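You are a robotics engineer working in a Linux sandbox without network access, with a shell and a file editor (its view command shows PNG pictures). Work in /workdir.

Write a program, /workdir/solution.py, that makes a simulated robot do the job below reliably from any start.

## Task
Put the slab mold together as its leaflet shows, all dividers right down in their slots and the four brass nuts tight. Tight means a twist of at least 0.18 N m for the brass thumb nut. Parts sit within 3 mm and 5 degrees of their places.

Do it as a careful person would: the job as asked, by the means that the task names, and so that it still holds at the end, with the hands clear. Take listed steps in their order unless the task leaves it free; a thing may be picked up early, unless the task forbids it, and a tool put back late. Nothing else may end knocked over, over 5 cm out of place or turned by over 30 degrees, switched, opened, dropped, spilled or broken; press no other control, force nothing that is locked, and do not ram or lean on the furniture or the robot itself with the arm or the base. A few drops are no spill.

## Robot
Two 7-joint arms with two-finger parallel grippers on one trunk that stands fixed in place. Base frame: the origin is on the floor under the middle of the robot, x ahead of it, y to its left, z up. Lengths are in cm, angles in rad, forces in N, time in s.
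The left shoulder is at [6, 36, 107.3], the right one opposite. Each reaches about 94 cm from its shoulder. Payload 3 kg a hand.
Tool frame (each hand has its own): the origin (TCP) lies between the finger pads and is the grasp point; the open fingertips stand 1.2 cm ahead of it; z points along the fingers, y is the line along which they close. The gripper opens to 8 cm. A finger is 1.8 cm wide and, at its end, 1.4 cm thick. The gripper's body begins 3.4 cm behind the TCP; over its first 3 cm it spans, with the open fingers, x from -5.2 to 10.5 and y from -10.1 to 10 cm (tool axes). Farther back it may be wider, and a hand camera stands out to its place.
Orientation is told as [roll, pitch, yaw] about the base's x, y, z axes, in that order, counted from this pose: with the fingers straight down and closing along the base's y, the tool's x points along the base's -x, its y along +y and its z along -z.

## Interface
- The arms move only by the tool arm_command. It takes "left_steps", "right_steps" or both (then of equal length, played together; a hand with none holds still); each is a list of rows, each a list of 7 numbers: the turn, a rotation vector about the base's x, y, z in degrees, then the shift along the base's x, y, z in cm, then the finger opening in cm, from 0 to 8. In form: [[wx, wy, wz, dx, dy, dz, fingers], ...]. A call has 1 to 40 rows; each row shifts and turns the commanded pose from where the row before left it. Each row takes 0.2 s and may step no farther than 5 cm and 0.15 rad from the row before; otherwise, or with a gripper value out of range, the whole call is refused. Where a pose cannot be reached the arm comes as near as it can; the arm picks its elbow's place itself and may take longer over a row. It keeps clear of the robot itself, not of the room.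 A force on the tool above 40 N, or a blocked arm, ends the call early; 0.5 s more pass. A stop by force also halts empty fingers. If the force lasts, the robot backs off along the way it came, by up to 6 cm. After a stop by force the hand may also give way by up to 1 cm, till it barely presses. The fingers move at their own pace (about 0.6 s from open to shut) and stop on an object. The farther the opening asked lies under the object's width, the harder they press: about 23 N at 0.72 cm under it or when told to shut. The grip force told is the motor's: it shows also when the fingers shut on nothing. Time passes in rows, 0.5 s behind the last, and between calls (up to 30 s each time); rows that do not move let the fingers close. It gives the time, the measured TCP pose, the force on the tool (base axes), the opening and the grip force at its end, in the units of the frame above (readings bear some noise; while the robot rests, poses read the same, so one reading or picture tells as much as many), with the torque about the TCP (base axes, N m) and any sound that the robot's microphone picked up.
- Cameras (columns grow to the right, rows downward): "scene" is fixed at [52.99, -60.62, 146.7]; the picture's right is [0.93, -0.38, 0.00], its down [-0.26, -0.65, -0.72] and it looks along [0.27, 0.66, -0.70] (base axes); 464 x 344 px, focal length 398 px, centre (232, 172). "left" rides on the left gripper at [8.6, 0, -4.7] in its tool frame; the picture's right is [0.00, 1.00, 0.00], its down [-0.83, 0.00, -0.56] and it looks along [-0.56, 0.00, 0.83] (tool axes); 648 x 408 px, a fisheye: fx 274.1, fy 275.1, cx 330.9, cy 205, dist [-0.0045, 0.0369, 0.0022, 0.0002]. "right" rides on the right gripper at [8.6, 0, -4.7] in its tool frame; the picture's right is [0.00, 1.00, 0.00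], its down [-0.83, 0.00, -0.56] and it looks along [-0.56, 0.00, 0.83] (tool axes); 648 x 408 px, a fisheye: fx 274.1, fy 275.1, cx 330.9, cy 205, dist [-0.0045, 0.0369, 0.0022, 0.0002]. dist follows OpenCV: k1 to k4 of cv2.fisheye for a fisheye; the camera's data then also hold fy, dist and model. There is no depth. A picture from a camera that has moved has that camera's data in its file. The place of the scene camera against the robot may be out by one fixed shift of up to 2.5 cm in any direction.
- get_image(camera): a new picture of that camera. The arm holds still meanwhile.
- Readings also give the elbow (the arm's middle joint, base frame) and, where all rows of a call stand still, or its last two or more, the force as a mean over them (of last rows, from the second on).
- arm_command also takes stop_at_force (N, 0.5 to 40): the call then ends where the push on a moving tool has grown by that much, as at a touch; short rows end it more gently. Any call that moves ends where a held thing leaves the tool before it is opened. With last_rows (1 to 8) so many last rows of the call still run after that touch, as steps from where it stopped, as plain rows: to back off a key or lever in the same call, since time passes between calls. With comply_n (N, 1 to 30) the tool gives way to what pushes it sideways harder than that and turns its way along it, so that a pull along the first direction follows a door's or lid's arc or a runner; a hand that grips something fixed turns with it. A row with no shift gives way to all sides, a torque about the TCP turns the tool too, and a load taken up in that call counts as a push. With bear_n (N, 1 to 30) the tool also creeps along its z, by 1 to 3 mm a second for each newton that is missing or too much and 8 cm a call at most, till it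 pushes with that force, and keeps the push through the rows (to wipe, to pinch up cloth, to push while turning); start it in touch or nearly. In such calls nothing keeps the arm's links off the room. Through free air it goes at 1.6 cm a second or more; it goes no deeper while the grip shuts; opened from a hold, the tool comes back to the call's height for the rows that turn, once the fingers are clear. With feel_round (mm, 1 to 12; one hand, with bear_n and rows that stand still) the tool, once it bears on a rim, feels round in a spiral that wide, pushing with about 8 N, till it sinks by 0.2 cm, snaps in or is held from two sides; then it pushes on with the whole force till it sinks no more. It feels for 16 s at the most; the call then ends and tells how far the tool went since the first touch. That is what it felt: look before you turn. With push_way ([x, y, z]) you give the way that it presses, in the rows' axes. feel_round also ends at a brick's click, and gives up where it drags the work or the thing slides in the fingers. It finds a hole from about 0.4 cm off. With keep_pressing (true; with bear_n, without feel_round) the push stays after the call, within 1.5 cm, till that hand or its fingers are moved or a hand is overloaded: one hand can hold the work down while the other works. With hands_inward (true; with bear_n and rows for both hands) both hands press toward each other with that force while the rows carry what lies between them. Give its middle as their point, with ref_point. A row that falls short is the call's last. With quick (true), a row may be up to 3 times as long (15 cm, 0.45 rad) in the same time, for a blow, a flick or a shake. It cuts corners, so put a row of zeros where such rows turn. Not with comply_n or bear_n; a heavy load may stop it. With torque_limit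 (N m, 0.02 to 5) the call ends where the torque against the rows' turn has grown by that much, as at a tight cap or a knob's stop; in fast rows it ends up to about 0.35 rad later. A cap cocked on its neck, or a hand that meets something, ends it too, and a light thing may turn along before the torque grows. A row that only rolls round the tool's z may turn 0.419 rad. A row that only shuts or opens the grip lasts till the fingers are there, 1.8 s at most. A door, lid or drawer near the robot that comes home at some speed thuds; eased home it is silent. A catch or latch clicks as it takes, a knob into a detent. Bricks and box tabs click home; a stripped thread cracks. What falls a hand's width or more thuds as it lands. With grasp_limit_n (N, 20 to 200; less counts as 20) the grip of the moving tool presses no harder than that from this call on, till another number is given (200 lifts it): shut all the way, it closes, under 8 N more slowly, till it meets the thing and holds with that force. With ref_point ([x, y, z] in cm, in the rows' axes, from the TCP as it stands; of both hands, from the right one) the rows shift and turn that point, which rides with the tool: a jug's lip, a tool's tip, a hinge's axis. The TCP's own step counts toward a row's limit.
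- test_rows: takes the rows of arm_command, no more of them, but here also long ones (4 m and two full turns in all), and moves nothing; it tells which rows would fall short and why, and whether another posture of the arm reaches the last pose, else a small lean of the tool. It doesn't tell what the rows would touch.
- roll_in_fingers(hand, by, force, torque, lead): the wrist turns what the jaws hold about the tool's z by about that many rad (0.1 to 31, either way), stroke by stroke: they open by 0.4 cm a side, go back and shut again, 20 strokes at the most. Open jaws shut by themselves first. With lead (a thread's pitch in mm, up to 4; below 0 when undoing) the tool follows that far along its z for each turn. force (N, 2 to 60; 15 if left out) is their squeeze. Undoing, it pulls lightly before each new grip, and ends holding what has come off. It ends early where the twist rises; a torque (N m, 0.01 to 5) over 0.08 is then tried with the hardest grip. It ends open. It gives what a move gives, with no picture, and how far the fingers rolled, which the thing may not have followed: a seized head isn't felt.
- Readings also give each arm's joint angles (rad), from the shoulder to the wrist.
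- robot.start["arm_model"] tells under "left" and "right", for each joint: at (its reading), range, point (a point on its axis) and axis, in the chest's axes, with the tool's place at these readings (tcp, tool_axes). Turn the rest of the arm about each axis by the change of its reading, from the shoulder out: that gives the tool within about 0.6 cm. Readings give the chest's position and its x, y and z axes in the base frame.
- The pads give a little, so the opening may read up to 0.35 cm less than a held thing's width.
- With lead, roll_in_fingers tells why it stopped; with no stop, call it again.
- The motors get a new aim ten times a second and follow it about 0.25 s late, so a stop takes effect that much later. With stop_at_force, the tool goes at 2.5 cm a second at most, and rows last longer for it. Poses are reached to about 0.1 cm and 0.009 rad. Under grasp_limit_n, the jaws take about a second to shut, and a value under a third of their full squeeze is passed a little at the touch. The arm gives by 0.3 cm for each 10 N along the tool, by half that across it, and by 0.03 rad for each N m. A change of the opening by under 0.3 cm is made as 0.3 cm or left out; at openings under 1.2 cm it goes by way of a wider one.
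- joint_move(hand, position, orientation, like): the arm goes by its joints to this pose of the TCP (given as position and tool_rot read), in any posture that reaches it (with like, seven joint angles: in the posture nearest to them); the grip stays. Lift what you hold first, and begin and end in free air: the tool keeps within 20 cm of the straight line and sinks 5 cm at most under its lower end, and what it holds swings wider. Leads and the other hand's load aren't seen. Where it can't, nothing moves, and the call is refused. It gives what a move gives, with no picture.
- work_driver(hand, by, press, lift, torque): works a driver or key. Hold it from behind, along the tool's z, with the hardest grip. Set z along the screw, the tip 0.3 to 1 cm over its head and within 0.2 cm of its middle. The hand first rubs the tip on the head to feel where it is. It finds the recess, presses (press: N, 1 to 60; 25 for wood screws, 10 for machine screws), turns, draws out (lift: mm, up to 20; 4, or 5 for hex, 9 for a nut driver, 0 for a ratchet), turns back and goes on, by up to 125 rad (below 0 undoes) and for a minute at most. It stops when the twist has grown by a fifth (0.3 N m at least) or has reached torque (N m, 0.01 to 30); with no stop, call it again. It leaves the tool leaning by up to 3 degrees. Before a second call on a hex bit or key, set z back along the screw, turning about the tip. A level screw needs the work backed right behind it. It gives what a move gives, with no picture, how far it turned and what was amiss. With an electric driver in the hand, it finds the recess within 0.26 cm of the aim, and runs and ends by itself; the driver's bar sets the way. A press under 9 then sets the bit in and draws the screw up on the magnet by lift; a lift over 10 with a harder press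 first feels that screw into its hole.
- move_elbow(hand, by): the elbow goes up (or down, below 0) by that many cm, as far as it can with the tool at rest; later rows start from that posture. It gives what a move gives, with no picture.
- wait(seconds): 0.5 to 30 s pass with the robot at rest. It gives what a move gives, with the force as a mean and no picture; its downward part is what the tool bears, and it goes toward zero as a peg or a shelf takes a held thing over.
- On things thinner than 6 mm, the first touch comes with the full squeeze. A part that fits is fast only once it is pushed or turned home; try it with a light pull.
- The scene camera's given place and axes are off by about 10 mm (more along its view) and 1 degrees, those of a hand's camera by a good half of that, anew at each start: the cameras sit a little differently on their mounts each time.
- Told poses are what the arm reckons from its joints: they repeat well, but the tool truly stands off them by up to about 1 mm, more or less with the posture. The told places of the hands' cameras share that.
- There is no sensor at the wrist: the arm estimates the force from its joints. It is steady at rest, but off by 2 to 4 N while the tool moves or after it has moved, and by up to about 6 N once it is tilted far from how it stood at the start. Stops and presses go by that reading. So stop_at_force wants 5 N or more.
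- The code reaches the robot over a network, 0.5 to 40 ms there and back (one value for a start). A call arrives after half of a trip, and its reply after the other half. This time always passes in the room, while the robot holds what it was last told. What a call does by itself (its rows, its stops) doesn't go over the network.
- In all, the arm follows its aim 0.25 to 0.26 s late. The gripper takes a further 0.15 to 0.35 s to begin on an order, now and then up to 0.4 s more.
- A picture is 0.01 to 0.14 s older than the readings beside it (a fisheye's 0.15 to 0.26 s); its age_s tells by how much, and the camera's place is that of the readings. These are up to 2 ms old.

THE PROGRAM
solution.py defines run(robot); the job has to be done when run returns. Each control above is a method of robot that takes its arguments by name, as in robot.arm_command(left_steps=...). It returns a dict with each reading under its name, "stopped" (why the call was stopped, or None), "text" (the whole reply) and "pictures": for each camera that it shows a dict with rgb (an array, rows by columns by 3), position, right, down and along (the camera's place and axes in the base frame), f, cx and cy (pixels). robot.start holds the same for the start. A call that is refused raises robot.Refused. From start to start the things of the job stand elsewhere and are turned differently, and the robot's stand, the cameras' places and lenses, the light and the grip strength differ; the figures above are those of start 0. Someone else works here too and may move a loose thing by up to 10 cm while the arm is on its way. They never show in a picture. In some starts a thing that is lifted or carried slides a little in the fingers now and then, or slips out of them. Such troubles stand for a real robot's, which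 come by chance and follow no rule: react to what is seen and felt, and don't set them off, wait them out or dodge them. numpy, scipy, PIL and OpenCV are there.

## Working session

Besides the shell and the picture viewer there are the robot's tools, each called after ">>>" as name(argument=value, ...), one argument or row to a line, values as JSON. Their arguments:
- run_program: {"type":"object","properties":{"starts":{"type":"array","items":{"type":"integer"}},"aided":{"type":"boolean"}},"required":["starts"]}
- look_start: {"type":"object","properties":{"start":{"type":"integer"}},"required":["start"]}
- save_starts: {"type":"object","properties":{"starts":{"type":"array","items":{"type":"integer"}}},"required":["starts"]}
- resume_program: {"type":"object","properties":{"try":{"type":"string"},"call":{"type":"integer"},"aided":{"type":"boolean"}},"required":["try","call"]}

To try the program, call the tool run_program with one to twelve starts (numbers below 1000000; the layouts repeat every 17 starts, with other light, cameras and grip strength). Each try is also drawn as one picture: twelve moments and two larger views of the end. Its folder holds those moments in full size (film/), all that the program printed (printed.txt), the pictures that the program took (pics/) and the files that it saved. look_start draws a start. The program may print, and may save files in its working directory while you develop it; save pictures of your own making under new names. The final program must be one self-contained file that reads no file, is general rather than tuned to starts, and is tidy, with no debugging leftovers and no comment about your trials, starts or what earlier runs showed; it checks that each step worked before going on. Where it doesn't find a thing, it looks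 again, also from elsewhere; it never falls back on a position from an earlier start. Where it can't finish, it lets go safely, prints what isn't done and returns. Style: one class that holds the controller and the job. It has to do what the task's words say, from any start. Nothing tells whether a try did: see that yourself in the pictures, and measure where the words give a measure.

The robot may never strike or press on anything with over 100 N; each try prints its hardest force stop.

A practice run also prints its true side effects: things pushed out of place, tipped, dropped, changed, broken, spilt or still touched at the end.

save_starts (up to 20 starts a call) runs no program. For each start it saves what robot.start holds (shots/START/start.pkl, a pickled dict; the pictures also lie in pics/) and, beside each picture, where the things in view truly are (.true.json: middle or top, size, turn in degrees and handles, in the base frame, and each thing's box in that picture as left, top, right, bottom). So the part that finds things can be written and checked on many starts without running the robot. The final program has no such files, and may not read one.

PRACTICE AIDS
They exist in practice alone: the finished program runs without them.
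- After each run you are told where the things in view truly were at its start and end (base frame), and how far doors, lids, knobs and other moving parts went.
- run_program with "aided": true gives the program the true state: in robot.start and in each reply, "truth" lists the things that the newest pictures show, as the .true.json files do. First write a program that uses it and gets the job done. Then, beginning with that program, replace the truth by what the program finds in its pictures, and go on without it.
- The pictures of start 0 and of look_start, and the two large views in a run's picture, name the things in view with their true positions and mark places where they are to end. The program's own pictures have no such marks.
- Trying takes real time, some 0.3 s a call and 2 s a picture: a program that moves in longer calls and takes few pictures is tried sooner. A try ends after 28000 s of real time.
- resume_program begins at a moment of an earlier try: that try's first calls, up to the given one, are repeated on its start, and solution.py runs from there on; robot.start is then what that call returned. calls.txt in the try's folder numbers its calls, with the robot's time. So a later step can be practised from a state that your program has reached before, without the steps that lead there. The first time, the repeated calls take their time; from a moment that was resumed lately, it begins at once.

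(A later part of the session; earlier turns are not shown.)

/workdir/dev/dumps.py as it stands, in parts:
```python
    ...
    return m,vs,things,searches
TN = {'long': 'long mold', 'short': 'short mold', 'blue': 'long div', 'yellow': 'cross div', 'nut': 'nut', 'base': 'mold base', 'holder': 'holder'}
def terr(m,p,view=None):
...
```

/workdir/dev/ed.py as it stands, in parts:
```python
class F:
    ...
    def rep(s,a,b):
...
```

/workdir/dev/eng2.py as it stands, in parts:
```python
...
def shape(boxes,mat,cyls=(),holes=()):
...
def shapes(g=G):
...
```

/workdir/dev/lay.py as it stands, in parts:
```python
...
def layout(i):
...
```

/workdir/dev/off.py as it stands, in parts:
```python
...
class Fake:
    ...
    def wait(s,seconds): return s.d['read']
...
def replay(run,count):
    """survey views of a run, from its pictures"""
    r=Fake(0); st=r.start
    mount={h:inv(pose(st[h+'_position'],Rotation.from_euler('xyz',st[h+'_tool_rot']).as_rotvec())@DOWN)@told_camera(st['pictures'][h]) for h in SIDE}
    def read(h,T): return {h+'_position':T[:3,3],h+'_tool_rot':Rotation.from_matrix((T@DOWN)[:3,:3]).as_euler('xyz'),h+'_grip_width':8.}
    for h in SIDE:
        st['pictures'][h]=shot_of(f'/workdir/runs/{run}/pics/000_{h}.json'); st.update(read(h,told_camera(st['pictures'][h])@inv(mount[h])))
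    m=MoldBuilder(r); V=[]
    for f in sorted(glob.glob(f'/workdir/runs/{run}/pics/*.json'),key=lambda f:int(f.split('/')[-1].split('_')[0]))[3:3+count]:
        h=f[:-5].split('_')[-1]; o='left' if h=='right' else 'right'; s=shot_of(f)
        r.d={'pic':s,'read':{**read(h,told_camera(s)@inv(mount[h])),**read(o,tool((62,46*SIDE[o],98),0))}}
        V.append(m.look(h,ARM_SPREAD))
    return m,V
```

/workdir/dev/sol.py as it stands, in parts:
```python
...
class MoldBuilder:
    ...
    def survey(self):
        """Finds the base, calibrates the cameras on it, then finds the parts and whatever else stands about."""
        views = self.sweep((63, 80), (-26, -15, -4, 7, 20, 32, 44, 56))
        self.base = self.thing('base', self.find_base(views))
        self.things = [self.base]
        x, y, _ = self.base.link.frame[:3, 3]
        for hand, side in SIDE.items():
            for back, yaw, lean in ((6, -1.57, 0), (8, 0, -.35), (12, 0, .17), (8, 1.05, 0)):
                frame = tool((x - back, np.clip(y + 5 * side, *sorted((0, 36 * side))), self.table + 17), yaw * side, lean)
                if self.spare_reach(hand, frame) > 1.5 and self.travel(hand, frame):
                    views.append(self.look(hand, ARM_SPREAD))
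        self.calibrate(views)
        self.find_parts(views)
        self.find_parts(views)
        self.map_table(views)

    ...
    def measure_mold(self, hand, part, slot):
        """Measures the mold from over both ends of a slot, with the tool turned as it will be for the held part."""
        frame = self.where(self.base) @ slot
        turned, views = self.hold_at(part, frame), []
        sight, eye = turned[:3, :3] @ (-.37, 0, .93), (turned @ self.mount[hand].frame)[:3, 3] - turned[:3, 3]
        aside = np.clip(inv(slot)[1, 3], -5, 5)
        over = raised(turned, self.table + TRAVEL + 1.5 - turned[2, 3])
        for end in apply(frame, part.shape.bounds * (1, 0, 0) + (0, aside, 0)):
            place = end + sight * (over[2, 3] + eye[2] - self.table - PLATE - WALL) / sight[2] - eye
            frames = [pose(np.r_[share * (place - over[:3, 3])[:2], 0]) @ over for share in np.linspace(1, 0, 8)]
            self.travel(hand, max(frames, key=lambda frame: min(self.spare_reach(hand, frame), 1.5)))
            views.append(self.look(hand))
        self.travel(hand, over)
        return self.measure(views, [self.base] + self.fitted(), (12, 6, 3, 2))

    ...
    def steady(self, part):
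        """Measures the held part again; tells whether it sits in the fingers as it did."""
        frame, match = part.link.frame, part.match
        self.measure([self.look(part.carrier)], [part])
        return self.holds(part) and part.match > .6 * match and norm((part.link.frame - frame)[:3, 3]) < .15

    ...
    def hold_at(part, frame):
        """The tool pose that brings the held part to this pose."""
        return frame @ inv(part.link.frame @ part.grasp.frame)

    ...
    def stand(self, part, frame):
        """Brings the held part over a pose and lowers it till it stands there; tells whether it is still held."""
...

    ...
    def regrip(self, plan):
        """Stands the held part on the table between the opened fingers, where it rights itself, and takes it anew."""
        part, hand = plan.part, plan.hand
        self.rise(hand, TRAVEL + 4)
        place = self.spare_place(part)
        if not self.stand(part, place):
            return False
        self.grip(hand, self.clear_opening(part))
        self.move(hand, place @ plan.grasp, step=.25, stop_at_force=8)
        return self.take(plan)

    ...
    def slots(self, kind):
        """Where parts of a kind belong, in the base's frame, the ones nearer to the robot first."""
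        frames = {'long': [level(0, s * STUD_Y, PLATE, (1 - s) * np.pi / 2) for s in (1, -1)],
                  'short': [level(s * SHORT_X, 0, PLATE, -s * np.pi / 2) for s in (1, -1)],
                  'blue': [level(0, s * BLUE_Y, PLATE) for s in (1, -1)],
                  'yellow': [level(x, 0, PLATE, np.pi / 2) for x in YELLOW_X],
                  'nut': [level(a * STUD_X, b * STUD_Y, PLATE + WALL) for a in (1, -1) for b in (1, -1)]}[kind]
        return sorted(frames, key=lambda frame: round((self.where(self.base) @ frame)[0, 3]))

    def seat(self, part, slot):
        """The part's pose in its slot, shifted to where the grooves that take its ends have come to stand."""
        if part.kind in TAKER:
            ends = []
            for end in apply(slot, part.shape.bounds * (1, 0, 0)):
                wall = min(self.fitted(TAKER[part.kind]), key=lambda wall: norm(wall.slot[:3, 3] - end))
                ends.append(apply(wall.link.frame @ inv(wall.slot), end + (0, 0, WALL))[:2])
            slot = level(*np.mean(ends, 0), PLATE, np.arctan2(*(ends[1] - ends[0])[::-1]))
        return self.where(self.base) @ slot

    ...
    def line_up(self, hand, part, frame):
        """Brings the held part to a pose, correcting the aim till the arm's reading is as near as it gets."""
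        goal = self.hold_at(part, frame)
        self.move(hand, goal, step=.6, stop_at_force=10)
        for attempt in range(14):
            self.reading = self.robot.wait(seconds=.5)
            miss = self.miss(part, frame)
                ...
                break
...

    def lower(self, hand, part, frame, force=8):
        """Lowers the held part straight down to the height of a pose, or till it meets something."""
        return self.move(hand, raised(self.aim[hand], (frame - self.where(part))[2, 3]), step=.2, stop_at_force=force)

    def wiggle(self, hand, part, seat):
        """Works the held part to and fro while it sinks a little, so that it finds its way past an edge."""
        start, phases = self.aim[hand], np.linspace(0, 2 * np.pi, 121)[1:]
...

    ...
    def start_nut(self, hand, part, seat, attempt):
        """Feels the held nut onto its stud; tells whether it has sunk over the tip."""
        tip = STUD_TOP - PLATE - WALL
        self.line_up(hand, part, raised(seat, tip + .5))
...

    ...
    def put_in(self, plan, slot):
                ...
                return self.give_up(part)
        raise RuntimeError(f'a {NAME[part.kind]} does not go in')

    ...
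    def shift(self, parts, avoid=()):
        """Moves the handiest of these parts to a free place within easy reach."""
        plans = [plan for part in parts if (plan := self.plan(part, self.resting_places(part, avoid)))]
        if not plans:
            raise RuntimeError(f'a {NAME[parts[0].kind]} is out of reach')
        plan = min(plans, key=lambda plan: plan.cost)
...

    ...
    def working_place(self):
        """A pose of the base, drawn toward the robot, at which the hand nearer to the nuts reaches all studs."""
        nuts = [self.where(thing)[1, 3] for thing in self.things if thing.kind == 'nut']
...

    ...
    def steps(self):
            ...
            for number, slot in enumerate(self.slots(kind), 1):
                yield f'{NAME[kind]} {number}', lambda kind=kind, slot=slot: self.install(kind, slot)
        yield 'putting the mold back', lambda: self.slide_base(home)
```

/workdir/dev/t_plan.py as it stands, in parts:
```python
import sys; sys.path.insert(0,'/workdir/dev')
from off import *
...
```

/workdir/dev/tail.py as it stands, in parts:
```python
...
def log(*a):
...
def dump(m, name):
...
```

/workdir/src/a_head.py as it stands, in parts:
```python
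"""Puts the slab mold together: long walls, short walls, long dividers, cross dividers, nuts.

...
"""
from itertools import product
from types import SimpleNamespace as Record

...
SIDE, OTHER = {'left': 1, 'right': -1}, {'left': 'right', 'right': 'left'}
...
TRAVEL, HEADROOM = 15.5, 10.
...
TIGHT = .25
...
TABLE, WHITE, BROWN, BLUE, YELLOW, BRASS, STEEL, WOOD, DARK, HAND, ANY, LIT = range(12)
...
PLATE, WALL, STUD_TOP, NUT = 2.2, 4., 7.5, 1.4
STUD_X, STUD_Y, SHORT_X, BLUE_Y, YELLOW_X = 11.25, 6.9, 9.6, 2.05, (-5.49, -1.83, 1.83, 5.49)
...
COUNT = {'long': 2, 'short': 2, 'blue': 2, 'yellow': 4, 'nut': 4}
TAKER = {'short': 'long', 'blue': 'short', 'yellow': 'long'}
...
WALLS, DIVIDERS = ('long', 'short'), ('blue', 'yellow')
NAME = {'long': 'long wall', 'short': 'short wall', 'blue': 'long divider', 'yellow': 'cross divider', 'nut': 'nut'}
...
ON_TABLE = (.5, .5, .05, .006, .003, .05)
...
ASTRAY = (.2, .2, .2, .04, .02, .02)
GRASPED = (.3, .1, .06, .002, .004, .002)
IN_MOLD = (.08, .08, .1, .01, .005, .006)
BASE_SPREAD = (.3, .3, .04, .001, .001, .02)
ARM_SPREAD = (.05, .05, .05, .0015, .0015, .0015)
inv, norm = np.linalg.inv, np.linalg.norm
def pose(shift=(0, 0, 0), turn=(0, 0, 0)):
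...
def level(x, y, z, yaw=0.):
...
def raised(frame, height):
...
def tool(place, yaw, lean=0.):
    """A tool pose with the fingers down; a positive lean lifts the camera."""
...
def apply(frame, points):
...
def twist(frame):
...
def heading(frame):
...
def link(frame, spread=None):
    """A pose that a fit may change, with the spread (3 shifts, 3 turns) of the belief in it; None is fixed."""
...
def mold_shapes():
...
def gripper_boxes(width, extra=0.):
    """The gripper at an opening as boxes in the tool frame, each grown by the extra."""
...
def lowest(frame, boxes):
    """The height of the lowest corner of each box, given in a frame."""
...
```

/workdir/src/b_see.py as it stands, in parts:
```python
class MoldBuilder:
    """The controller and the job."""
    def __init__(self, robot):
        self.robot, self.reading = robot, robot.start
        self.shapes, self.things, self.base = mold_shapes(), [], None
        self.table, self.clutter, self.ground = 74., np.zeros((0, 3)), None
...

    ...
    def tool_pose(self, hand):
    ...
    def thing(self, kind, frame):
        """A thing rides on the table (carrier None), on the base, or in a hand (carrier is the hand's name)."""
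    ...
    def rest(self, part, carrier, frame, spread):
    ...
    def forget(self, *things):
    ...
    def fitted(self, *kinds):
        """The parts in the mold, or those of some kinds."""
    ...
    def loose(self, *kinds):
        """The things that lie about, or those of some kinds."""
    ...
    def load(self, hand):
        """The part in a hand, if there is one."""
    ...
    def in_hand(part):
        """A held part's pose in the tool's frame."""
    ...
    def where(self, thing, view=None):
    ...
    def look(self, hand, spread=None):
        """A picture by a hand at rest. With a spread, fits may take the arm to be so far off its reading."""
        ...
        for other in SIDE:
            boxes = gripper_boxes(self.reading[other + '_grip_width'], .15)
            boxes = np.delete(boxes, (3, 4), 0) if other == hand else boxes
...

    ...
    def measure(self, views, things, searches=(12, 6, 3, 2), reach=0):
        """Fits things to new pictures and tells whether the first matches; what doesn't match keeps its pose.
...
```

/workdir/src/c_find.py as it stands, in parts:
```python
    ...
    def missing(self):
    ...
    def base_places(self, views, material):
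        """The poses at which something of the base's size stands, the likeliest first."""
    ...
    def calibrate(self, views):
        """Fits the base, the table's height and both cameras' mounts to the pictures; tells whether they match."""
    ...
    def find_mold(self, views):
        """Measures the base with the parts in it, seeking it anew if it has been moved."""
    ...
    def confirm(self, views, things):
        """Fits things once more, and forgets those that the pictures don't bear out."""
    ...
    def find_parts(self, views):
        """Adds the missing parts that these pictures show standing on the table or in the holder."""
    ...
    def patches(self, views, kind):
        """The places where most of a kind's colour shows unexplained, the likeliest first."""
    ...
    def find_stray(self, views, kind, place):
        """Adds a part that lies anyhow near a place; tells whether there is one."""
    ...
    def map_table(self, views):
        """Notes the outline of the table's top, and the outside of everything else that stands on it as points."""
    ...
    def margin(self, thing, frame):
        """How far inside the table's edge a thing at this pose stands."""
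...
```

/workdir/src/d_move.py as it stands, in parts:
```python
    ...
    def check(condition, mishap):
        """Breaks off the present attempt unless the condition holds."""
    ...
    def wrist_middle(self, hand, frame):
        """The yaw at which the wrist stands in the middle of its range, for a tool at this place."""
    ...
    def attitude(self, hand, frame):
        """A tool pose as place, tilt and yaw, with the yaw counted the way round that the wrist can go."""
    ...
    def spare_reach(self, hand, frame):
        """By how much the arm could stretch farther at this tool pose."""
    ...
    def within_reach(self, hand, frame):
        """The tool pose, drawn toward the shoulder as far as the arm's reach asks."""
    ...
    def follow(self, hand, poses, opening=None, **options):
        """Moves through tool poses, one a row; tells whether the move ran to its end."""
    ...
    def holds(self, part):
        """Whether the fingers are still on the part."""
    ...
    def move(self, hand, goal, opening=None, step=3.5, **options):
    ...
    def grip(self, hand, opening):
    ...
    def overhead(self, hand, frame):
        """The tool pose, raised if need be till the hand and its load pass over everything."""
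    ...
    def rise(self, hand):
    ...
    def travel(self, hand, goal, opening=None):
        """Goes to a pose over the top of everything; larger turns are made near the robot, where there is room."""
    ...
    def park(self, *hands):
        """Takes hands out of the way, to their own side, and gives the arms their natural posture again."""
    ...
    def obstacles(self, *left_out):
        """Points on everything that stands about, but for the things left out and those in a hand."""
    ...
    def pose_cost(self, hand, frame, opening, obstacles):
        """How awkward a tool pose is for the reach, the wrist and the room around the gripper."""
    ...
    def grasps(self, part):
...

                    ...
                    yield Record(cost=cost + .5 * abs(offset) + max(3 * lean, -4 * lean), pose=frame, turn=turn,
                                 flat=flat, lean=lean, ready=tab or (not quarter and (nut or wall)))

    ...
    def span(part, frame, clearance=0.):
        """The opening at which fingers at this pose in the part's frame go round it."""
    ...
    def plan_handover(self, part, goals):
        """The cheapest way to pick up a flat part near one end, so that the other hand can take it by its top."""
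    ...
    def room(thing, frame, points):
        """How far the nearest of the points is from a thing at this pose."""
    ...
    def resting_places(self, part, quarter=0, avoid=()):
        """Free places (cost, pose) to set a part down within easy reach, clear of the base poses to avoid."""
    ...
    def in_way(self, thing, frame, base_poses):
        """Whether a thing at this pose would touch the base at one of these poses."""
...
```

```bash
cd /workdir && cat > src/e_job.py <<'E'

    # ------------------------------------------------------------------ keeping track

    def views_from(self, hand, frames):
        return [self.look(hand, ARM_SPREAD) for frame in frames
                if self.spare_reach(hand, frame) > 1.4 and self.travel(hand, frame, 8.)]

    def sweep(self):
        """Pictures of the whole table from straight above, from places that change each time."""
        views, shift = [], (0, 3, -3)[self.sweeps % 3]
        self.sweeps += 1
        for hand, side in sorted(SIDE.items(), reverse=True):
            ys = [y + shift for y in (-26, -15, -4, 7, 20, 32, 44, 56) if side * (y - 6) > -3][::-side]
            places = [(63 + abs(shift), y) for y in ys] + [(80 + shift, y) for y in ys[::-1]]
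            frames = [tool((x, y, self.table + 20), 0) for x, y in places]
            views += self.views_from(hand, [tool(frame[:3, 3], self.wrist_middle(hand, frame) - 2.2 * side, .5)
                                            for frame in frames])
        return views

    def circle(self, place):
        """Pictures of one place from all round."""
        hand = 'left' if place[1] > 0 else 'right'
        middle = self.wrist_middle(hand, pose(place))
        frames = [tool((*place[:2], self.table + 17), middle + turn) @ pose((3, 0, 0)) for turn in np.arange(-2, 3) * 1.2]
        return self.views_from(hand, [self.within_reach(hand, frame) for frame in frames])

    def survey(self):
        """Finds the base, calibrates the cameras on it, then finds the parts and whatever else stands about."""
        views = self.sweep()
        places = self.base_places(views, WHITE)
        if not places:
            return False
        self.base = self.thing('base', places[0])
        x, y, _ = places[0][:3, 3]
        for hand, side in SIDE.items():
            aside = np.clip(y + 5 * side, *sorted((0, 36 * side)))
            views += self.views_from(hand, [tool((x - back, aside, self.table + 17), yaw * side, lean) for back, yaw, lean
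                                            in ((6, -1.57, 0), (8, 0, -.35), (12, 0, .17), (8, 1.05, 0))])
        if not self.calibrate(views):
            return False
        self.things, self.home = [self.base], self.where(self.base)
        self.take_stock(views)
        return True

    def take_stock(self, views):
        """Finds the missing parts, looking closer at those that don't stand upright, and maps the rest."""
        self.find_parts(views)
        self.find_parts(views)
        for kind in self.missing():
            for place in self.patches(views, kind)[:4]:
                if kind in self.missing():
                    views = views + self.circle(place)
                    self.find_stray(views, kind, place)
        self.map_table(views)

    def search(self):
        """Looks over the table anew, after something turned out not to be where it was."""
        views = self.sweep()
        self.find_mold(views)
        self.confirm(views, self.loose())
        self.take_stock(views)

    def measure_mold(self, part, slot):
        """Measures the mold from over both ends of a slot, with the tool turned as it will be for the held part."""
        hand, frame, views = part.carrier, self.where(self.base) @ slot, []
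        over = self.overhead(hand, self.hold_at(part, frame))
        sight, eye = over[:3, :3] @ (-.37, 0, .93), (over @ self.mount[hand].frame)[:3, 3]
        for end in apply(frame, part.shape.bounds * (1, 0, 0) + (0, np.clip(inv(slot)[1, 3], -5, 5), WALL)):
            shift = end + sight * (eye - end)[2] / sight[2] - eye
            self.check(self.travel(hand, self.within_reach(hand, pose(shift) @ over)), 'the way to the mold is blocked')
            views.append(self.look(hand))
        self.travel(hand, over)
        self.check(self.measure(views, [self.base] + self.fitted()), 'the mold is not where it was')

    # ------------------------------------------------------------------ taking and setting down

    def approach(self, plan):
        """Puts the open fingers round the part, looking at it on the way; False if the plan no longer suits."""
        part, hand, planned = plan.part, plan.hand, self.where(plan.part)
        back, things = pose((0, 0, -3)), [self.base] + self.fitted()
        if part.slot is None:
            things = [part] + [other for other in self.loose() if other is not part
                               and self.room(other, self.where(other), plan.frame[None, :3, 3]) < 4.5]
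        over = raised(plan.frame @ back, max(0, self.table + TRAVEL - 3.5 - (plan.frame @ back)[2, 3]))
        self.failed_picks.append(plan.frame)
        self.check(self.travel(hand, over, plan.opening), f'the way to a {NAME[part.kind]} is blocked')
        self.check(self.measure([self.look(hand)], things, reach=1), f'a {NAME[part.kind]} is not where it was')
        for close in (False, True):
            if close:
                self.measure([self.look(hand)], things[:1], (5, 2))
            moved = self.where(part) @ inv(planned)
            frame = level(*apply(moved, plan.frame[:3, 3]), heading(moved)) @ pose(-plan.frame[:3, 3]) @ plan.frame
            if not close:
                if np.isinf(self.pose_cost(hand, frame, plan.opening, self.obstacles(part))):
                    self.failed_picks.pop()
                    return False
                self.move(hand, raised(frame @ back, max(0, (self.aim[hand] - frame @ back)[2, 3])))
                self.move(hand, frame @ back, step=.5, stop_at_force=10)
            self.move(hand, frame, step=.5, stop_at_force=10)
            self.check(norm((self.aim[hand] - frame)[:3, 3]) < .4, f'the way to a {NAME[part.kind]} is blocked')
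        if plan.grasp.flat and part.kind in DIVIDERS:
            self.move(hand, raised(frame, -.6), step=.08, stop_at_force=6)
        plan.depth = (inv(frame) @ self.tool_pose(hand))[:3, 3] * plan.grasp.flat
        return True

    def shut_on(self, part, hand, grasp):
        """Shuts the fingers at a pose in the part's frame; tells whether they are on it."""
        width = self.span(part, grasp)
        if not .55 * width < self.grip(hand, 0.) < width + .3:
            return False
        part.carrier, part.slot, part.width, part.grasp = hand, None, width, link(inv(grasp))
        part.link = link(np.eye(4), ASTRAY if abs(grasp[2, 1]) > .5 else GRASPED)
        return True

    def take(self, part, hand, grasp):
        """Shuts the fingers on the part, lifts it and measures how it sits in them."""
        opening = self.opening[hand]
        if not (self.shut_on(part, hand, grasp) and self.rise(hand)):
            self.forget(part)
            self.grip(hand, opening)
            self.check(False, f'a {NAME[part.kind]} did not come along')
        self.measure([self.look(hand)], [part])

    def pick(self, plan):
        if not self.approach(plan):
            return False
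        self.take(plan.part, plan.hand, plan.grasp.pose @ pose(plan.depth))
        self.failed_picks.pop()
        return True

    def steady(self, part):
        """Measures the held part again; tells whether it sits in the fingers as it did."""
        frame = part.link.frame
        return self.measure([self.look(part.carrier)], [part], (8, 4, 2)) and norm((part.link.frame - frame)[:3, 3]) < .2

    def hold_at(self, part, frame):
        """The tool pose that brings the held part to this pose."""
        return frame @ inv(self.in_hand(part))

    def let_go(self, part, frame, spread):
        """Opens the hand, leaving the part at a pose on the table or on the base."""
        hand, opening = part.carrier, self.span(part, inv(self.in_hand(part)), .9)
        on_base = lowest(frame, part.shape.bounds[None])[0] > self.table + 1
        self.rest(part, self.base if on_base else None, frame, spread)
        self.grip(hand, opening)

    def set_down(self, part, frame):
        """Brings the held part over a pose, lowers it till it rests there and opens the hand."""
        hand, goal = part.carrier, self.hold_at(part, frame)
        self.check(self.travel(hand, raised(goal, 5)), 'the way to a free place is blocked')
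        self.move(hand, raised(goal, -.3), step=.25, stop_at_force=8)
        self.let_go(part, frame, ON_TABLE if part.kind not in DIVIDERS and frame[2, 2] > .9 else ASTRAY)

    def spare_place(self, part):
        """A free place on the table for the held part, the way up that it is held."""
        hand, others, best = part.carrier, self.obstacles(), (np.inf, None)
        up = -self.in_hand(part)[2]
        for cost, frame in self.resting_places(part, round(np.arctan2(*up[1:3]) / (np.pi / 2)) % 4):
            goal = self.hold_at(part, frame)
            cost += abs(self.attitude(hand, goal) - self.attitude(hand, self.aim[hand]))[6]
            if cost < best[0]:
                best = min(best, (cost + self.pose_cost(hand, goal, part.width + .9, others), frame), key=lambda b: b[0])
        if best[1] is None:
            raise RuntimeError(f'there is no free place for a {NAME[part.kind]}')
        return best[1]

    def regrip(self, part):
        """Stands the held part on the table between the opened fingers, where it rights itself, and takes it anew."""
        hand, grasp, place = part.carrier, inv(part.grasp.frame), self.spare_place(part)
        self.set_down(part, place)
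        self.move(hand, place @ grasp, step=.25, stop_at_force=8)
        self.check(self.measure([self.look(hand)], [part], reach=2), f'a {NAME[part.kind]} is not where it was put')
        along = (inv(place) @ self.where(part))[0, 3]
        self.move(hand, place @ pose((along, 0, 0)) @ grasp, step=.25, stop_at_force=8)
        self.take(part, hand, grasp)

    def hand_over(self, plan):
        """Holds out a part that was picked up flat, and takes it by its top with the other hand."""
        part, giver, taker = plan.part, plan.hand, OTHER[plan.hand]
        self.check(self.travel(giver, self.hold_at(part, plan.goal)), 'the way between the hands is blocked')
        self.check(self.measure([self.look(giver)], [part], reach=1), f'a {NAME[part.kind]} has shifted in the fingers')
        self.parked.discard(taker)
        ready = self.where(part) @ plan.handover @ pose((0, 0, -5))
        way = pose((0, 18 * SIDE[taker], 4)) @ ready, ready
        self.check(all(self.move(taker, stop, 4.) for stop in way), 'the hands do not meet')
        self.measure([self.look(taker)], [part])
        self.check(self.move(taker, self.where(part) @ plan.handover, step=.5, stop_at_force=10), 'the hands do not meet')
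        self.check(self.shut_on(part, taker, plan.handover), f'a {NAME[part.kind]} was not handed over')
        self.grip(giver, WALL + 1.5)
        self.move(giver, self.aim[giver] @ pose((0, 0, -5)), step=1)
        self.move(giver, pose((0, 18 * SIDE[giver], 0)) @ self.aim[giver])
        self.park(giver)
        self.measure([self.look(taker)], [part])

    def shift(self, parts, avoid=()):
        """Moves the handiest of these parts to a free place within easy reach."""
        plans = []
        for part in parts:
            grasps = list(self.grasps(part))
            for quarter in {grasp.quarter for grasp in grasps}:
                goals = self.resting_places(part, quarter, avoid)[:30]
                plans.append(self.plan(part, [grasp for grasp in grasps if grasp.quarter == quarter], goals))
        plan = min(filter(None, plans), key=lambda plan: plan.cost, default=None)
        self.check(plan, f'a {NAME[parts[0].kind]} is out of reach')
        if self.pick(plan):
            self.set_down(plan.part, plan.goal)

    # ------------------------------------------------------------------ fitting parts into the mold

    def slots(self, kind):
        """Where parts of a kind belong, in the base's frame, the ones nearer to the robot first."""
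        frames = {'long': [level(0, s * STUD_Y, PLATE, (1 - s) * np.pi / 2) for s in (1, -1)],
                  'short': [level(s * SHORT_X, 0, PLATE, -s * np.pi / 2) for s in (1, -1)],
                  'blue': [level(0, s * BLUE_Y, PLATE) for s in (1, -1)],
                  'yellow': [level(x, 0, PLATE, np.pi / 2) for x in YELLOW_X],
                  'nut': [level(a * STUD_X, b * STUD_Y, PLATE + WALL) for a in (1, -1) for b in (1, -1)]}[kind]
        return sorted(frames, key=lambda frame: round((self.home @ frame)[0, 3]))

    def seat(self, part, slot):
        """The part's pose in its slot, shifted to where the grooves that take its ends have come to stand."""
        if part.kind in TAKER:
            ends = []
            for end in apply(slot, part.shape.bounds * (1, 0, 0)):
                wall = min(self.fitted(TAKER[part.kind]), key=lambda wall: norm(wall.slot[:3, 3] - end))
                ends.append(apply(wall.link.frame @ inv(wall.slot), end + (0, 0, WALL))[:2])
            slot = level(*np.mean(ends, 0), PLATE, np.arctan2(*(ends[1] - ends[0])[::-1]))
        return self.where(self.base) @ slot

    def miss(self, part, frame):
        """How far the two ends of a part's foot are off this pose, in its axes."""
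        ends = part.shape.bounds * (.92, 0, 0)
        return apply(inv(frame) @ self.where(part), ends) - ends

    def line_up(self, part, frame):
        """Brings the held part to a pose, correcting the aim till the arm's reading is as near as it gets."""
        hand, goal = part.carrier, self.hold_at(part, frame)
        self.move(hand, goal, step=.6, stop_at_force=10)
        for attempt in range(14):
            self.reading = self.robot.wait(seconds=.5)
            miss = abs(self.miss(part, frame)).max(0)
            if (miss[:2].max() < .025 + .003 * attempt and miss[2] < .15) or miss.max() > .8:
                break
            self.move(hand, self.aim[hand] @ pose(*.7 * twist(inv(self.tool_pose(hand)) @ goal).reshape(2, 3)))
        return miss.max() < .8

    def lower(self, part, frame):
        """Lowers the held part straight down to the height of a pose, or till it meets something."""
        goal = raised(self.aim[part.carrier], (frame - self.where(part))[2, 3])
        return self.move(part.carrier, goal, step=.2, stop_at_force=8)

    def wiggle(self, part, seat, size):
        """Works the held part to and fro while it sinks a little, so that it finds its way past an edge."""
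        hand, start, phases = part.carrier, self.aim[part.carrier], np.linspace(0, 2 * np.pi, 121)[1:]
        ways = np.c_[.7 * size * np.sin(3 * phases), size * np.sin(9 * phases), -.08 * phases]
        self.follow(hand, [pose(seat[:3, :3] @ way) @ start for way in ways], stop_at_force=16)
        self.move(hand, raised(start, (self.aim[hand] - start)[2, 3]))

    def insert(self, part, seat, attempt):
        """Lowers the held wall or divider into its slot; tells whether it is past all edges."""
        entry = STUD_TOP - PLATE if part.kind == 'long' else WALL
        if not self.line_up(part, raised(seat, entry + .5)):
            return False
        if attempt:
            self.lower(part, raised(seat, entry + .1))
            self.wiggle(part, seat, .3)
        for size in (.18, .27, .36, 0):
            self.lower(part, raised(seat, -.2))
            if self.miss(part, seat)[:, 2].mean() < .7:
                return True
            if size:
                self.wiggle(part, seat, size)
        return False

    def press_home(self, hand, part, seat):
        """Presses the middle of a part's top with one fingertip; tells whether it is right down."""
        top, grasp = part.shape.bounds[1, 2], inv(seat) @ self.aim[hand]
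        tip = tool((0, 0, top), np.pi * (grasp[0, 0] > 0), np.arcsin(grasp[2, 0]))
        tip = tip @ pose((0, self.opening[hand] / 2 + .6, 0))
        tip = seat @ raised(tip, top - lowest(tip, gripper_boxes(self.opening[hand])).min())
        self.move(hand, raised(self.aim[hand], (tip - self.aim[hand])[2, 3] + 2), step=.5)
        self.move(hand, raised(tip, 2))
        for force in (10, 25):
            self.move(hand, raised(tip, -1), step=.15, stop_at_force=force)
            self.reading = self.robot.wait(seconds=.5)
            height = (self.tool_pose(hand) - tip)[2, 3]
            if abs(height) < .25:
                break
        return abs(height) < .25

    def start_nut(self, part, seat, attempt):
        """Feels the held nut onto its stud; tells whether it has sunk over the tip."""
        hand, tip = part.carrier, STUD_TOP - PLATE - WALL
        if not self.line_up(part, raised(seat, tip + .5)):
            return False
        self.lower(part, raised(seat, tip))
        self.reading = self.robot.arm_command(**{hand + '_steps': [[0] * 7] * 3}, bear_n=8, feel_round=3 + attempt)
        self.aim[hand] = self.tool_pose(hand)
        miss = self.miss(part, seat).mean(0)
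        return self.holds(part) and .3 < miss[2] < tip - .2 and norm(miss[:2]) < .5

    def tighten(self, hand):
        """Runs a started nut down its stud; tells whether two strokes in a row met the torque that makes it tight."""
        stops = 0
        for call in range(10):
            self.reading = self.robot.roll_in_fingers(hand=hand, by=4 * np.pi, force=23, lead=1,
                                                      torque=TIGHT if call < 6 else .85 * TIGHT)
            self.aim[hand], self.opening[hand] = self.tool_pose(hand), self.reading[hand + '_grip_width']
            stops = stops + 1 if 'torque' in (self.reading['stopped'] or '') else 0
            if stops == 2:
                return True
        return False

    def put_in(self, part, slot):
        """Puts the held part into its slot, gripping it anew after each failure, and checks how it sits."""
        hand, nut = part.carrier, part.kind == 'nut'
        for attempt in range(4):
            if attempt or not part.matches:
                self.regrip(part)
            self.measure_mold(part, slot)
            seat = self.seat(part, slot)
            if self.steady(part) and (self.start_nut if nut else self.insert)(part, seat, attempt):
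                break
        else:
            self.check(False, f'a {NAME[part.kind]} does not go in')
        if nut:
            self.rest(part, self.base, self.where(self.base) @ slot, IN_MOLD)
            done = self.tighten(hand)
        else:
            self.let_go(part, self.where(self.base) @ slot, IN_MOLD)
            done = self.press_home(hand, part, seat)
        self.rise(hand)
        self.measure([self.look(hand)], [part, self.base] + self.fitted(), (8, 4, 2))
        self.park(*[hand] * nut)
        self.check(done, f'a {NAME[part.kind]} is not home')
        part.slot = slot

    def fill(self, kind, slot):
        """One attempt to fill a slot; tells whether it is filled. What lies in the slot's way goes first."""
        turns = {'blue': 2, 'yellow': 2, 'nut': 8}.get(kind, 1)
        goals = [(0, self.where(self.base) @ slot @ pose(turn=(0, 0, 2 * np.pi * k / turns))) for k in range(turns)]
        empty = self.thing(kind, goals[0][1])
        parts = [part for part in self.loose(*COUNT)
                 if self.room(empty, goals[0][1], apply(self.where(part), part.shape.skin)) < .3] or self.loose(kind)
        self.check(parts, f'a {NAME[kind]} is not to be found')
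        plans, limit = [], .1 if kind == 'nut' else 3 if kind in WALLS else np.inf
        for part in (part for part in parts if part.kind == kind):
            grasps = [grasp for grasp in self.grasps(part) if grasp.ready and grasp.cost < limit]
            plans.append(self.plan(part, grasps, goals) or self.plan_handover(part, goals))
        plan = min(filter(None, plans), key=lambda plan: plan.cost, default=None)
        if plan is None:
            self.shift(parts)
            return False
        if not self.pick(plan):
            return False
        part, goal = plan.part, plan.goal
        if plan.handover is not None:
            self.hand_over(plan)
            if kind in WALLS:
                self.set_down(part, self.spare_place(part))
                return False
            goal = min((goal for _, goal in goals),
                       key=lambda goal: self.pose_cost(part.carrier, self.hold_at(part, goal), 1.4, self.obstacles()))
        self.put_in(part, slot @ inv(goals[0][1]) @ goal)
        return True

    # ------------------------------------------------------------------ moving the base

    def lane(self, goal):
        start = self.where(self.base)
        return [pose(share * (goal - start)[:3, 3]) @ start for share in np.linspace(0, 1, 6)[1:]]

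    def blocking(self, goal):
        lane = self.lane(goal)
        return [thing for thing in self.loose() if thing.carrier is None and self.in_way(thing, self.where(thing), lane)]

    def working_place(self):
        """A pose of the base, drawn toward the robot, at which the hand nearer to the nuts reaches all studs."""
        nuts = [self.where(nut)[1, 3] for nut in self.loose('nut')]
        hand, places = 'left' if sum(nuts) >= 0 else 'right', []
        for x, y in product(np.arange(0, 15.1, .5), range(-8, 9, 2)):
            frame = pose((-x, y, 0)) @ self.where(self.base)
            spare = min(self.spare_reach(hand, tool((frame @ slot)[:3, 3], 0)) for slot in self.slots('nut'))
            overhang = max(0, -1.5 - self.margin(self.base, frame))
            cost = .1 * x + .5 * abs(y) + 8 * max(0, 1.8 - spare) + 20 * overhang
            if cost < min((place[0] for place in places), default=np.inf):
                blocking = sum({'short': 1, 'nut': 2, 'long': 4}.get(thing.kind, 30) for thing in self.blocking(frame))
                places.append((cost + blocking, frame))
        return min(places, key=lambda place: place[0])[1]

    def slide_base(self, goal, within):
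        """One attempt to clear the way or to slide the mold by its nearer long wall; tells whether it is there."""
        if abs(self.miss(self.base, goal)[:, :2]).max() < within:
            return True
        if parts := [thing for thing in self.blocking(goal) if thing.kind != 'holder']:
            self.shift(parts, self.lane(goal))
            return False
        wall = min(self.fitted('long'), key=lambda wall: self.where(wall)[0, 3])
        grasps = [grasp for grasp in self.grasps(wall) if not grasp.turn[2] and abs(grasp.turn[0]) < .1]
        plan = self.plan(wall, grasps, [(0, goal @ wall.link.frame)])
        self.check(plan, 'the mold is out of reach')
        if self.approach(plan):
            self.failed_picks.pop()
            self.grip(plan.hand, 0.)
            carried = inv(self.tool_pose(plan.hand)) @ self.where(self.base)
            self.move(plan.hand, goal @ inv(self.where(self.base)) @ self.aim[plan.hand], step=.6)
            self.grip(plan.hand, plan.opening)
            slid = self.tool_pose(plan.hand) @ carried
            self.rest(self.base, None, level(*slid[:2, 3], self.table, heading(slid)), BASE_SPREAD)
            self.rise(plan.hand)
            self.check(self.measure([self.look(plan.hand)], [self.base] + self.fitted(), reach=1),
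                       'the mold did not follow the hand')
        return False

    # ------------------------------------------------------------------ the job

    def free_hands(self):
        """Sets down what the hands still hold; a part that got lost is forgotten."""
        for hand in SIDE:
            part = self.load(hand)
            with suppress(InterruptedError):
                if part and self.holds(part):
                    self.set_down(part, self.spare_place(part))
            if part and part.carrier == hand:
                self.forget(part)
                self.grip(hand, max(1.4, part.width + .9))

    def persist(self, attempt):
        """Repeats an attempt till it tells that its step is done, looking anew after each mishap."""
        mishaps = []
        for _ in range(24):
            try:
                if attempt():
                    return
            except InterruptedError as mishap:
                mishaps.append(str(mishap))
                print('Trying again:', mishap)
                self.free_hands()
                if len(mishaps) == 8:
                    break
                self.search()
        raise RuntimeError(mishaps[-1] if mishaps else 'it does not succeed')

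    def steps(self):
        """The steps of the job in the leaflet's order, each as a name and an attempt."""
        for kind in COUNT:
            for number, slot in enumerate(self.slots(kind), 1):
                yield f'{NAME[kind]} {number}', partial(self.fill, kind, slot)
                if (kind, number) == ('long', 1):
                    yield 'drawing the base near', lambda: self.slide_base(self.working_place(), .6)
        yield 'putting the mold back', partial(self.slide_base, self.home, .2)
E
cat > src/z_run.py <<'E'

    def work(self):
        """Does the job. Where it can't go on, it frees the hands and prints what is left."""
        if not any(self.survey() for _ in range(3)):
            print('Not done: nothing is put together, as the base is not to be seen.')
            return
        steps = list(self.steps())
        try:
            while steps:
                self.persist(steps[0][1])
                steps.pop(0)
            print('The mold is put together and its nuts are tight.')
        except (RuntimeError, self.robot.Refused) as reason:
            print(f'Not done ({reason}):', ', '.join(name for name, _ in steps))
            with suppress(RuntimeError, self.robot.Refused):
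                self.free_hands()
        with suppress(InterruptedError):
            self.park(*SIDE)


def run(robot):
    MoldBuilder(robot).work()
E
python - <<'E'
import sys; sys.path.insert(0,'/workdir/dev')
from ed import F
with F('src/d_move.py') as f:
    f.rep("                                 flat=flat, lean=lean, ready=tab or (not quarter and (nut or wall)))","                                 quarter=quarter, flat=flat, lean=lean, ready=tab or (not quarter and (nut or wall)))")
with F('src/a_head.py') as f:
    f.rep("from itertools import product\n","from contextlib import suppress\nfrom functools import partial\nfrom itertools import product\n")
with F('src/b_see.py') as f:
    f.rep("self.shapes, self.things, self.base = mold_shapes(), [], None","self.shapes, self.things, self.base, self.home = mold_shapes(), [], None, None")
E
cat dev/t_plan.py; cat dev/lay.py | head -40; ls runs/016_start19/pics | head -5; ls shots | tr '\n' ' '
```

```text
import sys; sys.path.insert(0,'/workdir/dev')
from off import *
for s in map(int,sys.argv[1:] or STARTS):
    m=MoldBuilder(Fake(s)); m.things,m.clutter,m.table,m.mount=pickle.load(open(f'/workdir/dev/w{s}.pkl','rb')); m.base=m.things[0]
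    m.ground=pickle.load(open(f'/workdir/dev/g{s}.pkl','rb'))
    out=[]; t0=time.time()
    def desc(p): return '%s%s%.0f'%(p.part.kind[0],p.hand[0].upper(),p.cost)+''.join(' %s%.0f'%(n,v) for n,v in (('o',p.grasp[0,3]),('l',np.degrees(np.arcsin(p.grasp[2,0]))),('s',p.skew*57)) if abs(v)>.6).replace(' ','_')
    def pick(p): out.append(desc(p)); m.p=p; return True
    def set_down(part,goal):
        c=m.base if goal[2,3]>m.table+1 else None; m.rest(part,c,goal,ON_TABLE); out[-1]+='>B' if c else '>(%.0f,%.0f)'%tuple(goal[:2,3])
    def put_in(p,slot): m.rest(p.part,m.base,p.goal,IN_MOLD); p.part.slot=slot; return True
    m.pick=pick; m.set_down=set_down; m.put_in=put_in
    def nosearch(*a): raise RuntimeError('search')
    m.search=nosearch
    sb=m.slide_base
    def slide(goal):
        def appr(p): out.append('DRAG'+desc(p)+'>(%.1f,%.1f)'%tuple(goal[:2,3])); m.base.link.frame=goal; return False
        m.approach=appr; sb(goal)
    m.slide_base=slide
    for name,step in list(m.steps()):
        try: step()
        except RuntimeError as e: out.append('FAIL '+str(e))
    print(s,' '.join(out),'%.0fs'%(time.time()-t0))
import json,glob,numpy as np,cv2
def layout(i):
    out=[]
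    for f in glob.glob(f'/workdir/shots/{i}/pics/*.true.json'):
        for t in json.load(open(f))['things']:
            if not any(t['name']==o['name'] and t['centre']==o['centre'] for o in out): out.append(t)
    return out
if __name__=='__main__':
    ims=[]; S=4
    for i in range(17):
        im=np.full((50*S+20,105*S,3),235,np.uint8)
        px=lambda p:(int((70-p[1])*S),int((102-p[0])*S))
        L=layout(i)
        for t in sorted(L,key=lambda t:-t['size'][0]*t['size'][1]):
            a=np.radians(t['yaw']); R=np.array([[np.cos(a),-np.sin(a)],[np.sin(a),np.cos(a)]])
            c=[np.array(t['centre'][:2])+R@(np.array(t['size'][:2])*s/2) for s in np.array([(1,1),(1,-1),(-1,-1),(-1,1)])]
            n=t['name']; col=(40,60,120) if 'wall' in n else (200,100,0) if 'long div' in n else (0,170,220) if 'cross' in n or 'nut' in n else (150,150,150)
            cv2.polylines(im,[np.int32([px(p) for p in c])],True,col,1,cv2.LINE_AA)
        for y in (36,-36): cv2.circle(im,px((6,y)),int(78.5*S),(0,200,0),1)
        cv2.line(im,px((56.5,70)),px((56.5,-35)),(0,0,0)); cv2.putText(im,str(i),(3,15),0,.5,(0,0,255))
        cv2.rectangle(im,(0,0),(im.shape[1]-1,im.shape[0]-1),(0,0,0))
        ims.append(im)
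        print(i,sorted({t['name'] for t in L}) if i==0 else '',[(t['name'][:7],t['centre'][:2],t['yaw']) for t in L if 'wall' in t['name'] or 'base' in t['name']], [t['centre'][:2] for t in L if 'nut' in t['name']])
    ims.append(ims[0]*0)
    cv2.imwrite('/workdir/v/lay.png',np.vstack([np.hstack(ims[k:k+3]) for k in range(0,18,3)]))
000_left.json
000_left.png
000_right.json
000_right.png
000_scene.json
0 1 10 11 12 13 14 15 16 2 3 4 5 6 7 8 9 
```

```bash
cd /workdir && cat > dev/t_world.py <<'E'
"""survey offline on recorded pictures -> dev/W<layout>.pkl"""
import sys; sys.path.insert(0,'/workdir/dev')
from off import *
TN = {'long': 'long mold', 'short': 'short mold', 'blue': 'long div', 'yellow': 'cross div', 'nut': 'nut', 'base': 'mold base', 'holder': 'holder'}
R16={s%17:s for s in (19,22,24,28,32,34,35,38,42,43,44,48)}
for L in map(int,sys.argv[1:]):
    t0=time.time()
    if L in R16:
        run=f'016_start{R16[L]}'; last=int(open(f'runs/{run}/log.txt').readline().split()[0])
        n=sum(int(f.split('/')[-1].split('_')[0])<=last for f in glob.glob(f'runs/{run}/pics/*.json'))-3
        m,V=replay(run,n)
    else: m,V=survey(L)
    m.base=m.thing('base',m.base_places(V,WHITE)[0]); ok=m.calibrate(V); m.things=[m.base]; m.home=m.where(m.base)
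    m.circle=lambda p:print('CIRCLE',p) or []
    m.take_stock(V)
    T=layout(L); err=[]
    for t in m.things:
        c=apply(m.where(t),t.shape.bounds.mean(0)); ts=[x for x in T if TN[t.kind] in x['name']]
        err.append(min(norm((c-x['centre'])[:2]) for x in ts) if ts else np.nan)
    print(L,len(V),ok,'table %.2f'%m.table,'missing',m.missing(),'n',len(m.things),'worst %.2f %s'%(np.nanmax(err),m.things[np.nanargmax(err)].kind),'minmatch %.2f'%min(t.match for t in m.things),'clutter',len(m.clutter),'%.0fs'%(time.time()-t0),flush=True)
    pickle.dump({k:v for k,v in m.__dict__.items() if k not in('robot','reading','circle')},open(f'dev/W{L}.pkl','wb'))
E
export OMP_NUM_THREADS=1; (python dev/t_world.py 0 1 2 3 4 5 6 7 8 > /tmp/a.txt 2>&1 &  python dev/t_world.py 9 10 11 12 13 14 15 16 > /tmp/b.txt 2>&1; wait); cat /tmp/a.txt /tmp/b.txt
```

```text
0 22 True table 73.85 missing [] n 16 worst 0.20 nut minmatch 0.61 clutter 2088 41s
1 23 True table 73.96 missing [] n 16 worst 0.18 nut minmatch 0.59 clutter 1415 39s
2 22 True table 73.91 missing [] n 16 worst 0.21 nut minmatch 0.65 clutter 1635 38s
3 24 True table 74.00 missing [] n 16 worst 0.18 nut minmatch 0.59 clutter 2115 40s
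4 22 True table 74.02 missing [] n 16 worst 0.16 yellow minmatch 0.59 clutter 1929 39s
5 22 True table 73.95 missing [] n 16 worst 0.15 yellow minmatch 0.60 clutter 1489 36s
6 24 True table 73.97 missing [] n 16 worst 0.09 yellow minmatch 0.51 clutter 1639 40s
7 22 True table 73.97 missing [] n 16 worst 0.10 nut minmatch 0.63 clutter 1525 37s
8 22 True table 73.92 missing [] n 16 worst 0.15 nut minmatch 0.52 clutter 1278 39s
9 22 True table 73.95 missing [] n 16 worst 0.12 long minmatch 0.62 clutter 1462 40s
10 22 True table 73.98 missing [] n 16 worst 0.14 long minmatch 0.61 clutter 1359 39s
11 23 True table 74.04 missing [] n 16 worst 0.19 yellow minmatch 0.63 clutter 1550 39s
12 24 True table 73.98 missing [] n 16 worst 0.17 holder minmatch 0.61 clutter 1881 40s
13 24 True table 73.95 missing [] n 16 worst 0.29 nut minmatch 0.45 clutter 1802 39s
14 22 True table 73.92 missing [] n 16 worst 0.14 short minmatch 0.61 clutter 1593 38s
15 22 True table 73.95 missing [] n 16 worst 0.14 short minmatch 0.55 clutter 1650 37s
16 24 True table 73.96 missing [] n 16 worst 0.17 yellow minmatch 0.54 clutter 1825 42s
```

```bash
cd /workdir && cat > dev/t_plan.py <<'E'
import sys; sys.path.insert(0,'/workdir/dev')
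from off import *
def world(L):
    m=MoldBuilder.__new__(MoldBuilder); m.__dict__.update(pickle.load(open(f'/workdir/dev/W{L}.pkl','rb'))); m.shapes=mold_shapes()
    for t in m.things: t.shape=m.shapes[t.kind]
    return m
def desc(p):
    g=p.grasp
    return '%s%s%.0f'%(p.part.kind[0],p.hand[0].upper(),p.cost)+''.join('_%s%.0f'%(n,v) for n,v in (('o',g.pose[0,3]),('l',g.lean*57.3),('s',g.turn[2]*57.3),('r',g.turn[0]*57.3*(abs(g.turn[0])>.15)),('q',g.quarter)) if abs(v)>.6)+'H'*(p.handover is not None)
if __name__=='__main__':
  for s in map(int,sys.argv[1:]):
    m=world(s); out=[]; t0=time.time()
    def pick(p):
        out.append(desc(p)); m.p=p; part=p.part; m.aim[p.hand]=m.overhead(p.hand,p.frame)
        part.carrier,part.width,part.grasp,part.link=p.hand,m.span(part,p.grasp.pose),link(inv(p.grasp.pose)),link(np.eye(4))
        m.tool_pose=lambda h:m.aim[h]
        try: f=m.spare_place(part)
        except RuntimeError: out[-1]+='[NOSPARE]'
        return True
    def set_down(part,goal):
        c=m.base if goal[2,3]>m.table+1 else None; m.rest(part,c,goal,ON_TABLE); out[-1]+='>B' if c else '>(%.0f,%.0f)'%tuple(goal[:2,3])
    def put_in(part,slot): m.rest(part,m.base,m.where(m.base)@slot,IN_MOLD); part.slot=slot
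    m.pick=pick; m.set_down=set_down; m.put_in=put_in
    def nosearch(*a): raise RuntimeError('search')
    m.search=nosearch
    sb=m.slide_base
    def slide(goal,within):
        def appr(p): out.append('DRAG'+desc(p)+'>(%.1f,%.1f)'%tuple(goal[:2,3])); m.base.link.frame=goal; return False
        m.approach=appr; return sb(goal,within)
    m.slide_base=slide
    for name,step in list(m.steps()):
        try: m.persist(step)
        except RuntimeError as e: out.append('FAIL '+str(e)); break
    print(s,' '.join(out),'%.0fs'%(time.time()-t0),flush=True)
E
export OMP_NUM_THREADS=1; (python dev/t_plan.py 0 1 2 3 4 5 6 7 8 > /tmp/a.txt 2>&1 &  python dev/t_plan.py 9 10 11 12 13 14 15 16 > /tmp/b.txt 2>&1; wait); cat /tmp/a.txt /tmp/b.txt
```

```text
0 lL2 sL-1>B sL4_o3_l-15>B DRAGlL1>(66.5,6.9) lL2_l-5 sL2 sL2 bR1 bR1 yR2 yR2 yR2 yR1 nL2 nL2 nL3 nL3_l-10>(80,34) nL2 DRAGlL1>(80.0,6.9) 46s
1 lL2 sL-1_l-5>B sL0_o-1>B DRAGlL1>(71.1,16.7) lL1 sL2 sL2 bL2 bL2_l-5 yR3_l10 yL2_l10 yL6_l20 yL5_l40 nL2 nL2 nL2 nL4_l-25>(80,44) nL2 DRAGlL1>(80.1,16.7) 39s
2 lL3 sL-1>B sL4>(74,32) DRAGlL1>(66.5,6.9) lL2 sL2 sL2 bR1 bR1 yR2 yR1 yR2 yR1 nL2 nL2 nL4 nL6_l40>(80,34) nL3 DRAGlL1>(80.0,6.9) 37s
3 lL2 sL-1>B DRAGlL1>(66.0,6.7) lL2_l5 sL1 sR2 bR2 bR1_l-5 yR2 yR1 yR2 yR1 nL2 nL2 nL3 nL7_l40>(80,32) nL2 DRAGlL1>(80.0,6.7) 27s
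4 lL2 sL-1>B sL3>(68,24) DRAGlL1>(66.1,6.7) lL2_l-5 sL1 sL2 bR1 bR1 yR2 yR1 yR2 yR1 nL2 nL2 nL2 nL6_l40>(80,34) nL2 DRAGlL1>(80.1,6.7) 32s
5 lL2 sL-1>B sL4_o3_l-10>B DRAGlL1>(66.1,6.8) lL1 sL2 sL2 bR1 bR1 yR2 yR1 yR2 yR1 nL2 nL2 nL2 nL8_l40>(82,36) nL2 DRAGlL1>(80.1,6.8) 45s
6 lL3_l15 sL-1>B sL3>(66,28) DRAGlL1>(66.5,6.8) lL4_o-4_l-10 sL1 sL2 bR1 bR1 yR2 yR1 yR2 yR1 nL2 nL2 nL2 nL4 DRAGlL1>(80.0,6.8) 36s
7 lL3 sL-1>B sL4_o-3_l-15>B DRAGlL1>(66.5,6.8) lL2 sL2 sR2 bR3_l-10 bR2_l-15 yR2 yR2_l-5 yR2_l-5 yR2_l-10 nL2 nL2 nL3_l-15>(80,32) nL2 nL3_l-10>(82,36) nL2 DRAGlL1>(80.0,6.8) 44s
8 lL2 sL-1>B sR4_o-1_l-10>(64,-14) DRAGlL1>(66.5,6.8) lL3_o-2_l-10 sL1 sL2 bR3_l-10 bR2_l-15 yR2 yR1 yR2 yR2_l-5 nL2 nL3 nL2_l15>(66,38) nL2 nL5_l35>(80,34) nL3 DRAGlL1>(80.0,6.8) 43s
9 lL2 sL-1>B DRAGlL1>(66.5,6.8) lL1 sL2 sR21_o-4_l-35_s-29>(62,-22) sR2 bR1 bR1 yR2 yR1 yR2 yR1 nL2 nL2 nL2 nL4_l-15>(80,34) nL2 DRAGlL1>(80.0,6.8) 31s
10 lL2_l5 sL-1>B sL4_o-1_l-15>B DRAGlL1>(66.5,6.9) lL16_o-7_r-23>(76,40) lL5_o6 sL2 sL2 bR1 bR1 yR2 yR2 yR2 yR1 nL2 nL2 nL2 nL2 DRAGlL1>(80.0,6.9) 47s
11 lL2 sL-1_l-10>B DRAGlL1>(66.1,6.8) lL1 sL1 sR2 bR3_l-10 bR2_l-10 yR3_l-10 yR3_l-10 yR3_l-10 yR2_l-10 nL2 nL2 nL2 nL6_l40>(80,34) nL2 DRAGlL1>(80.1,6.8) 25s
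12 lL2 sL-1>B sL4_o-3_l-15>B DRAGlL1>(66.0,6.7) lL1 sL2 sR2[NOSPARE] bR1 bR1 yR1 yR2 yR2 yR1 nL2 nL2 nL2 nL6_l40>(80,34) nL2 DRAGlL1>(80.0,6.7) 36s
13 lL2_l10 sL-1>B DRAGlL1>(66.4,7.0) lL3_o2_l5 sL1 sR2 bR2_l-5 bR1_l-5 yR2_l-5 yR2_l-5 yR2_l-5 yR2_l-5 nL2 nL2 nL2_l10>(64,38) nL2 nL6_l40>(80,34) nL2 DRAGlL1>(79.9,7.0) 27s
14 lL3 sL-1>B DRAGlL1>(66.5,6.8) lL1 sL2 sR2 bR3_l-10 bR2_l-15 yR2_l-5 yR2_l-5 yR3_l-5 yR2_l-10 nL2 nL2 nL2 nL5_l40>(82,36) nL3 DRAGlL1>(80.0,6.8) 25s
15 lL2 sL-1>B sR3_l-10>(64,-14) DRAGlL1>(66.5,6.8) lL1 sL1 sR1 bR1 bR1 yR1 yR2 yR2 yR1 nL2 nL2 nL2_l10>(78,38) nL2 nL4_l-20>(80,34) nL3 DRAGlL1>(80.0,6.8) 39s
16 lL2 sL-1>B sL3>(62,-14) DRAGlL1>(66.0,6.8) lL1 sL1 sR2 bR1 bR1 yR2 yR1 yR2 yR1 nL2 nL2 nL3 nL4 DRAGlL1>(80.0,6.8) 33s
```

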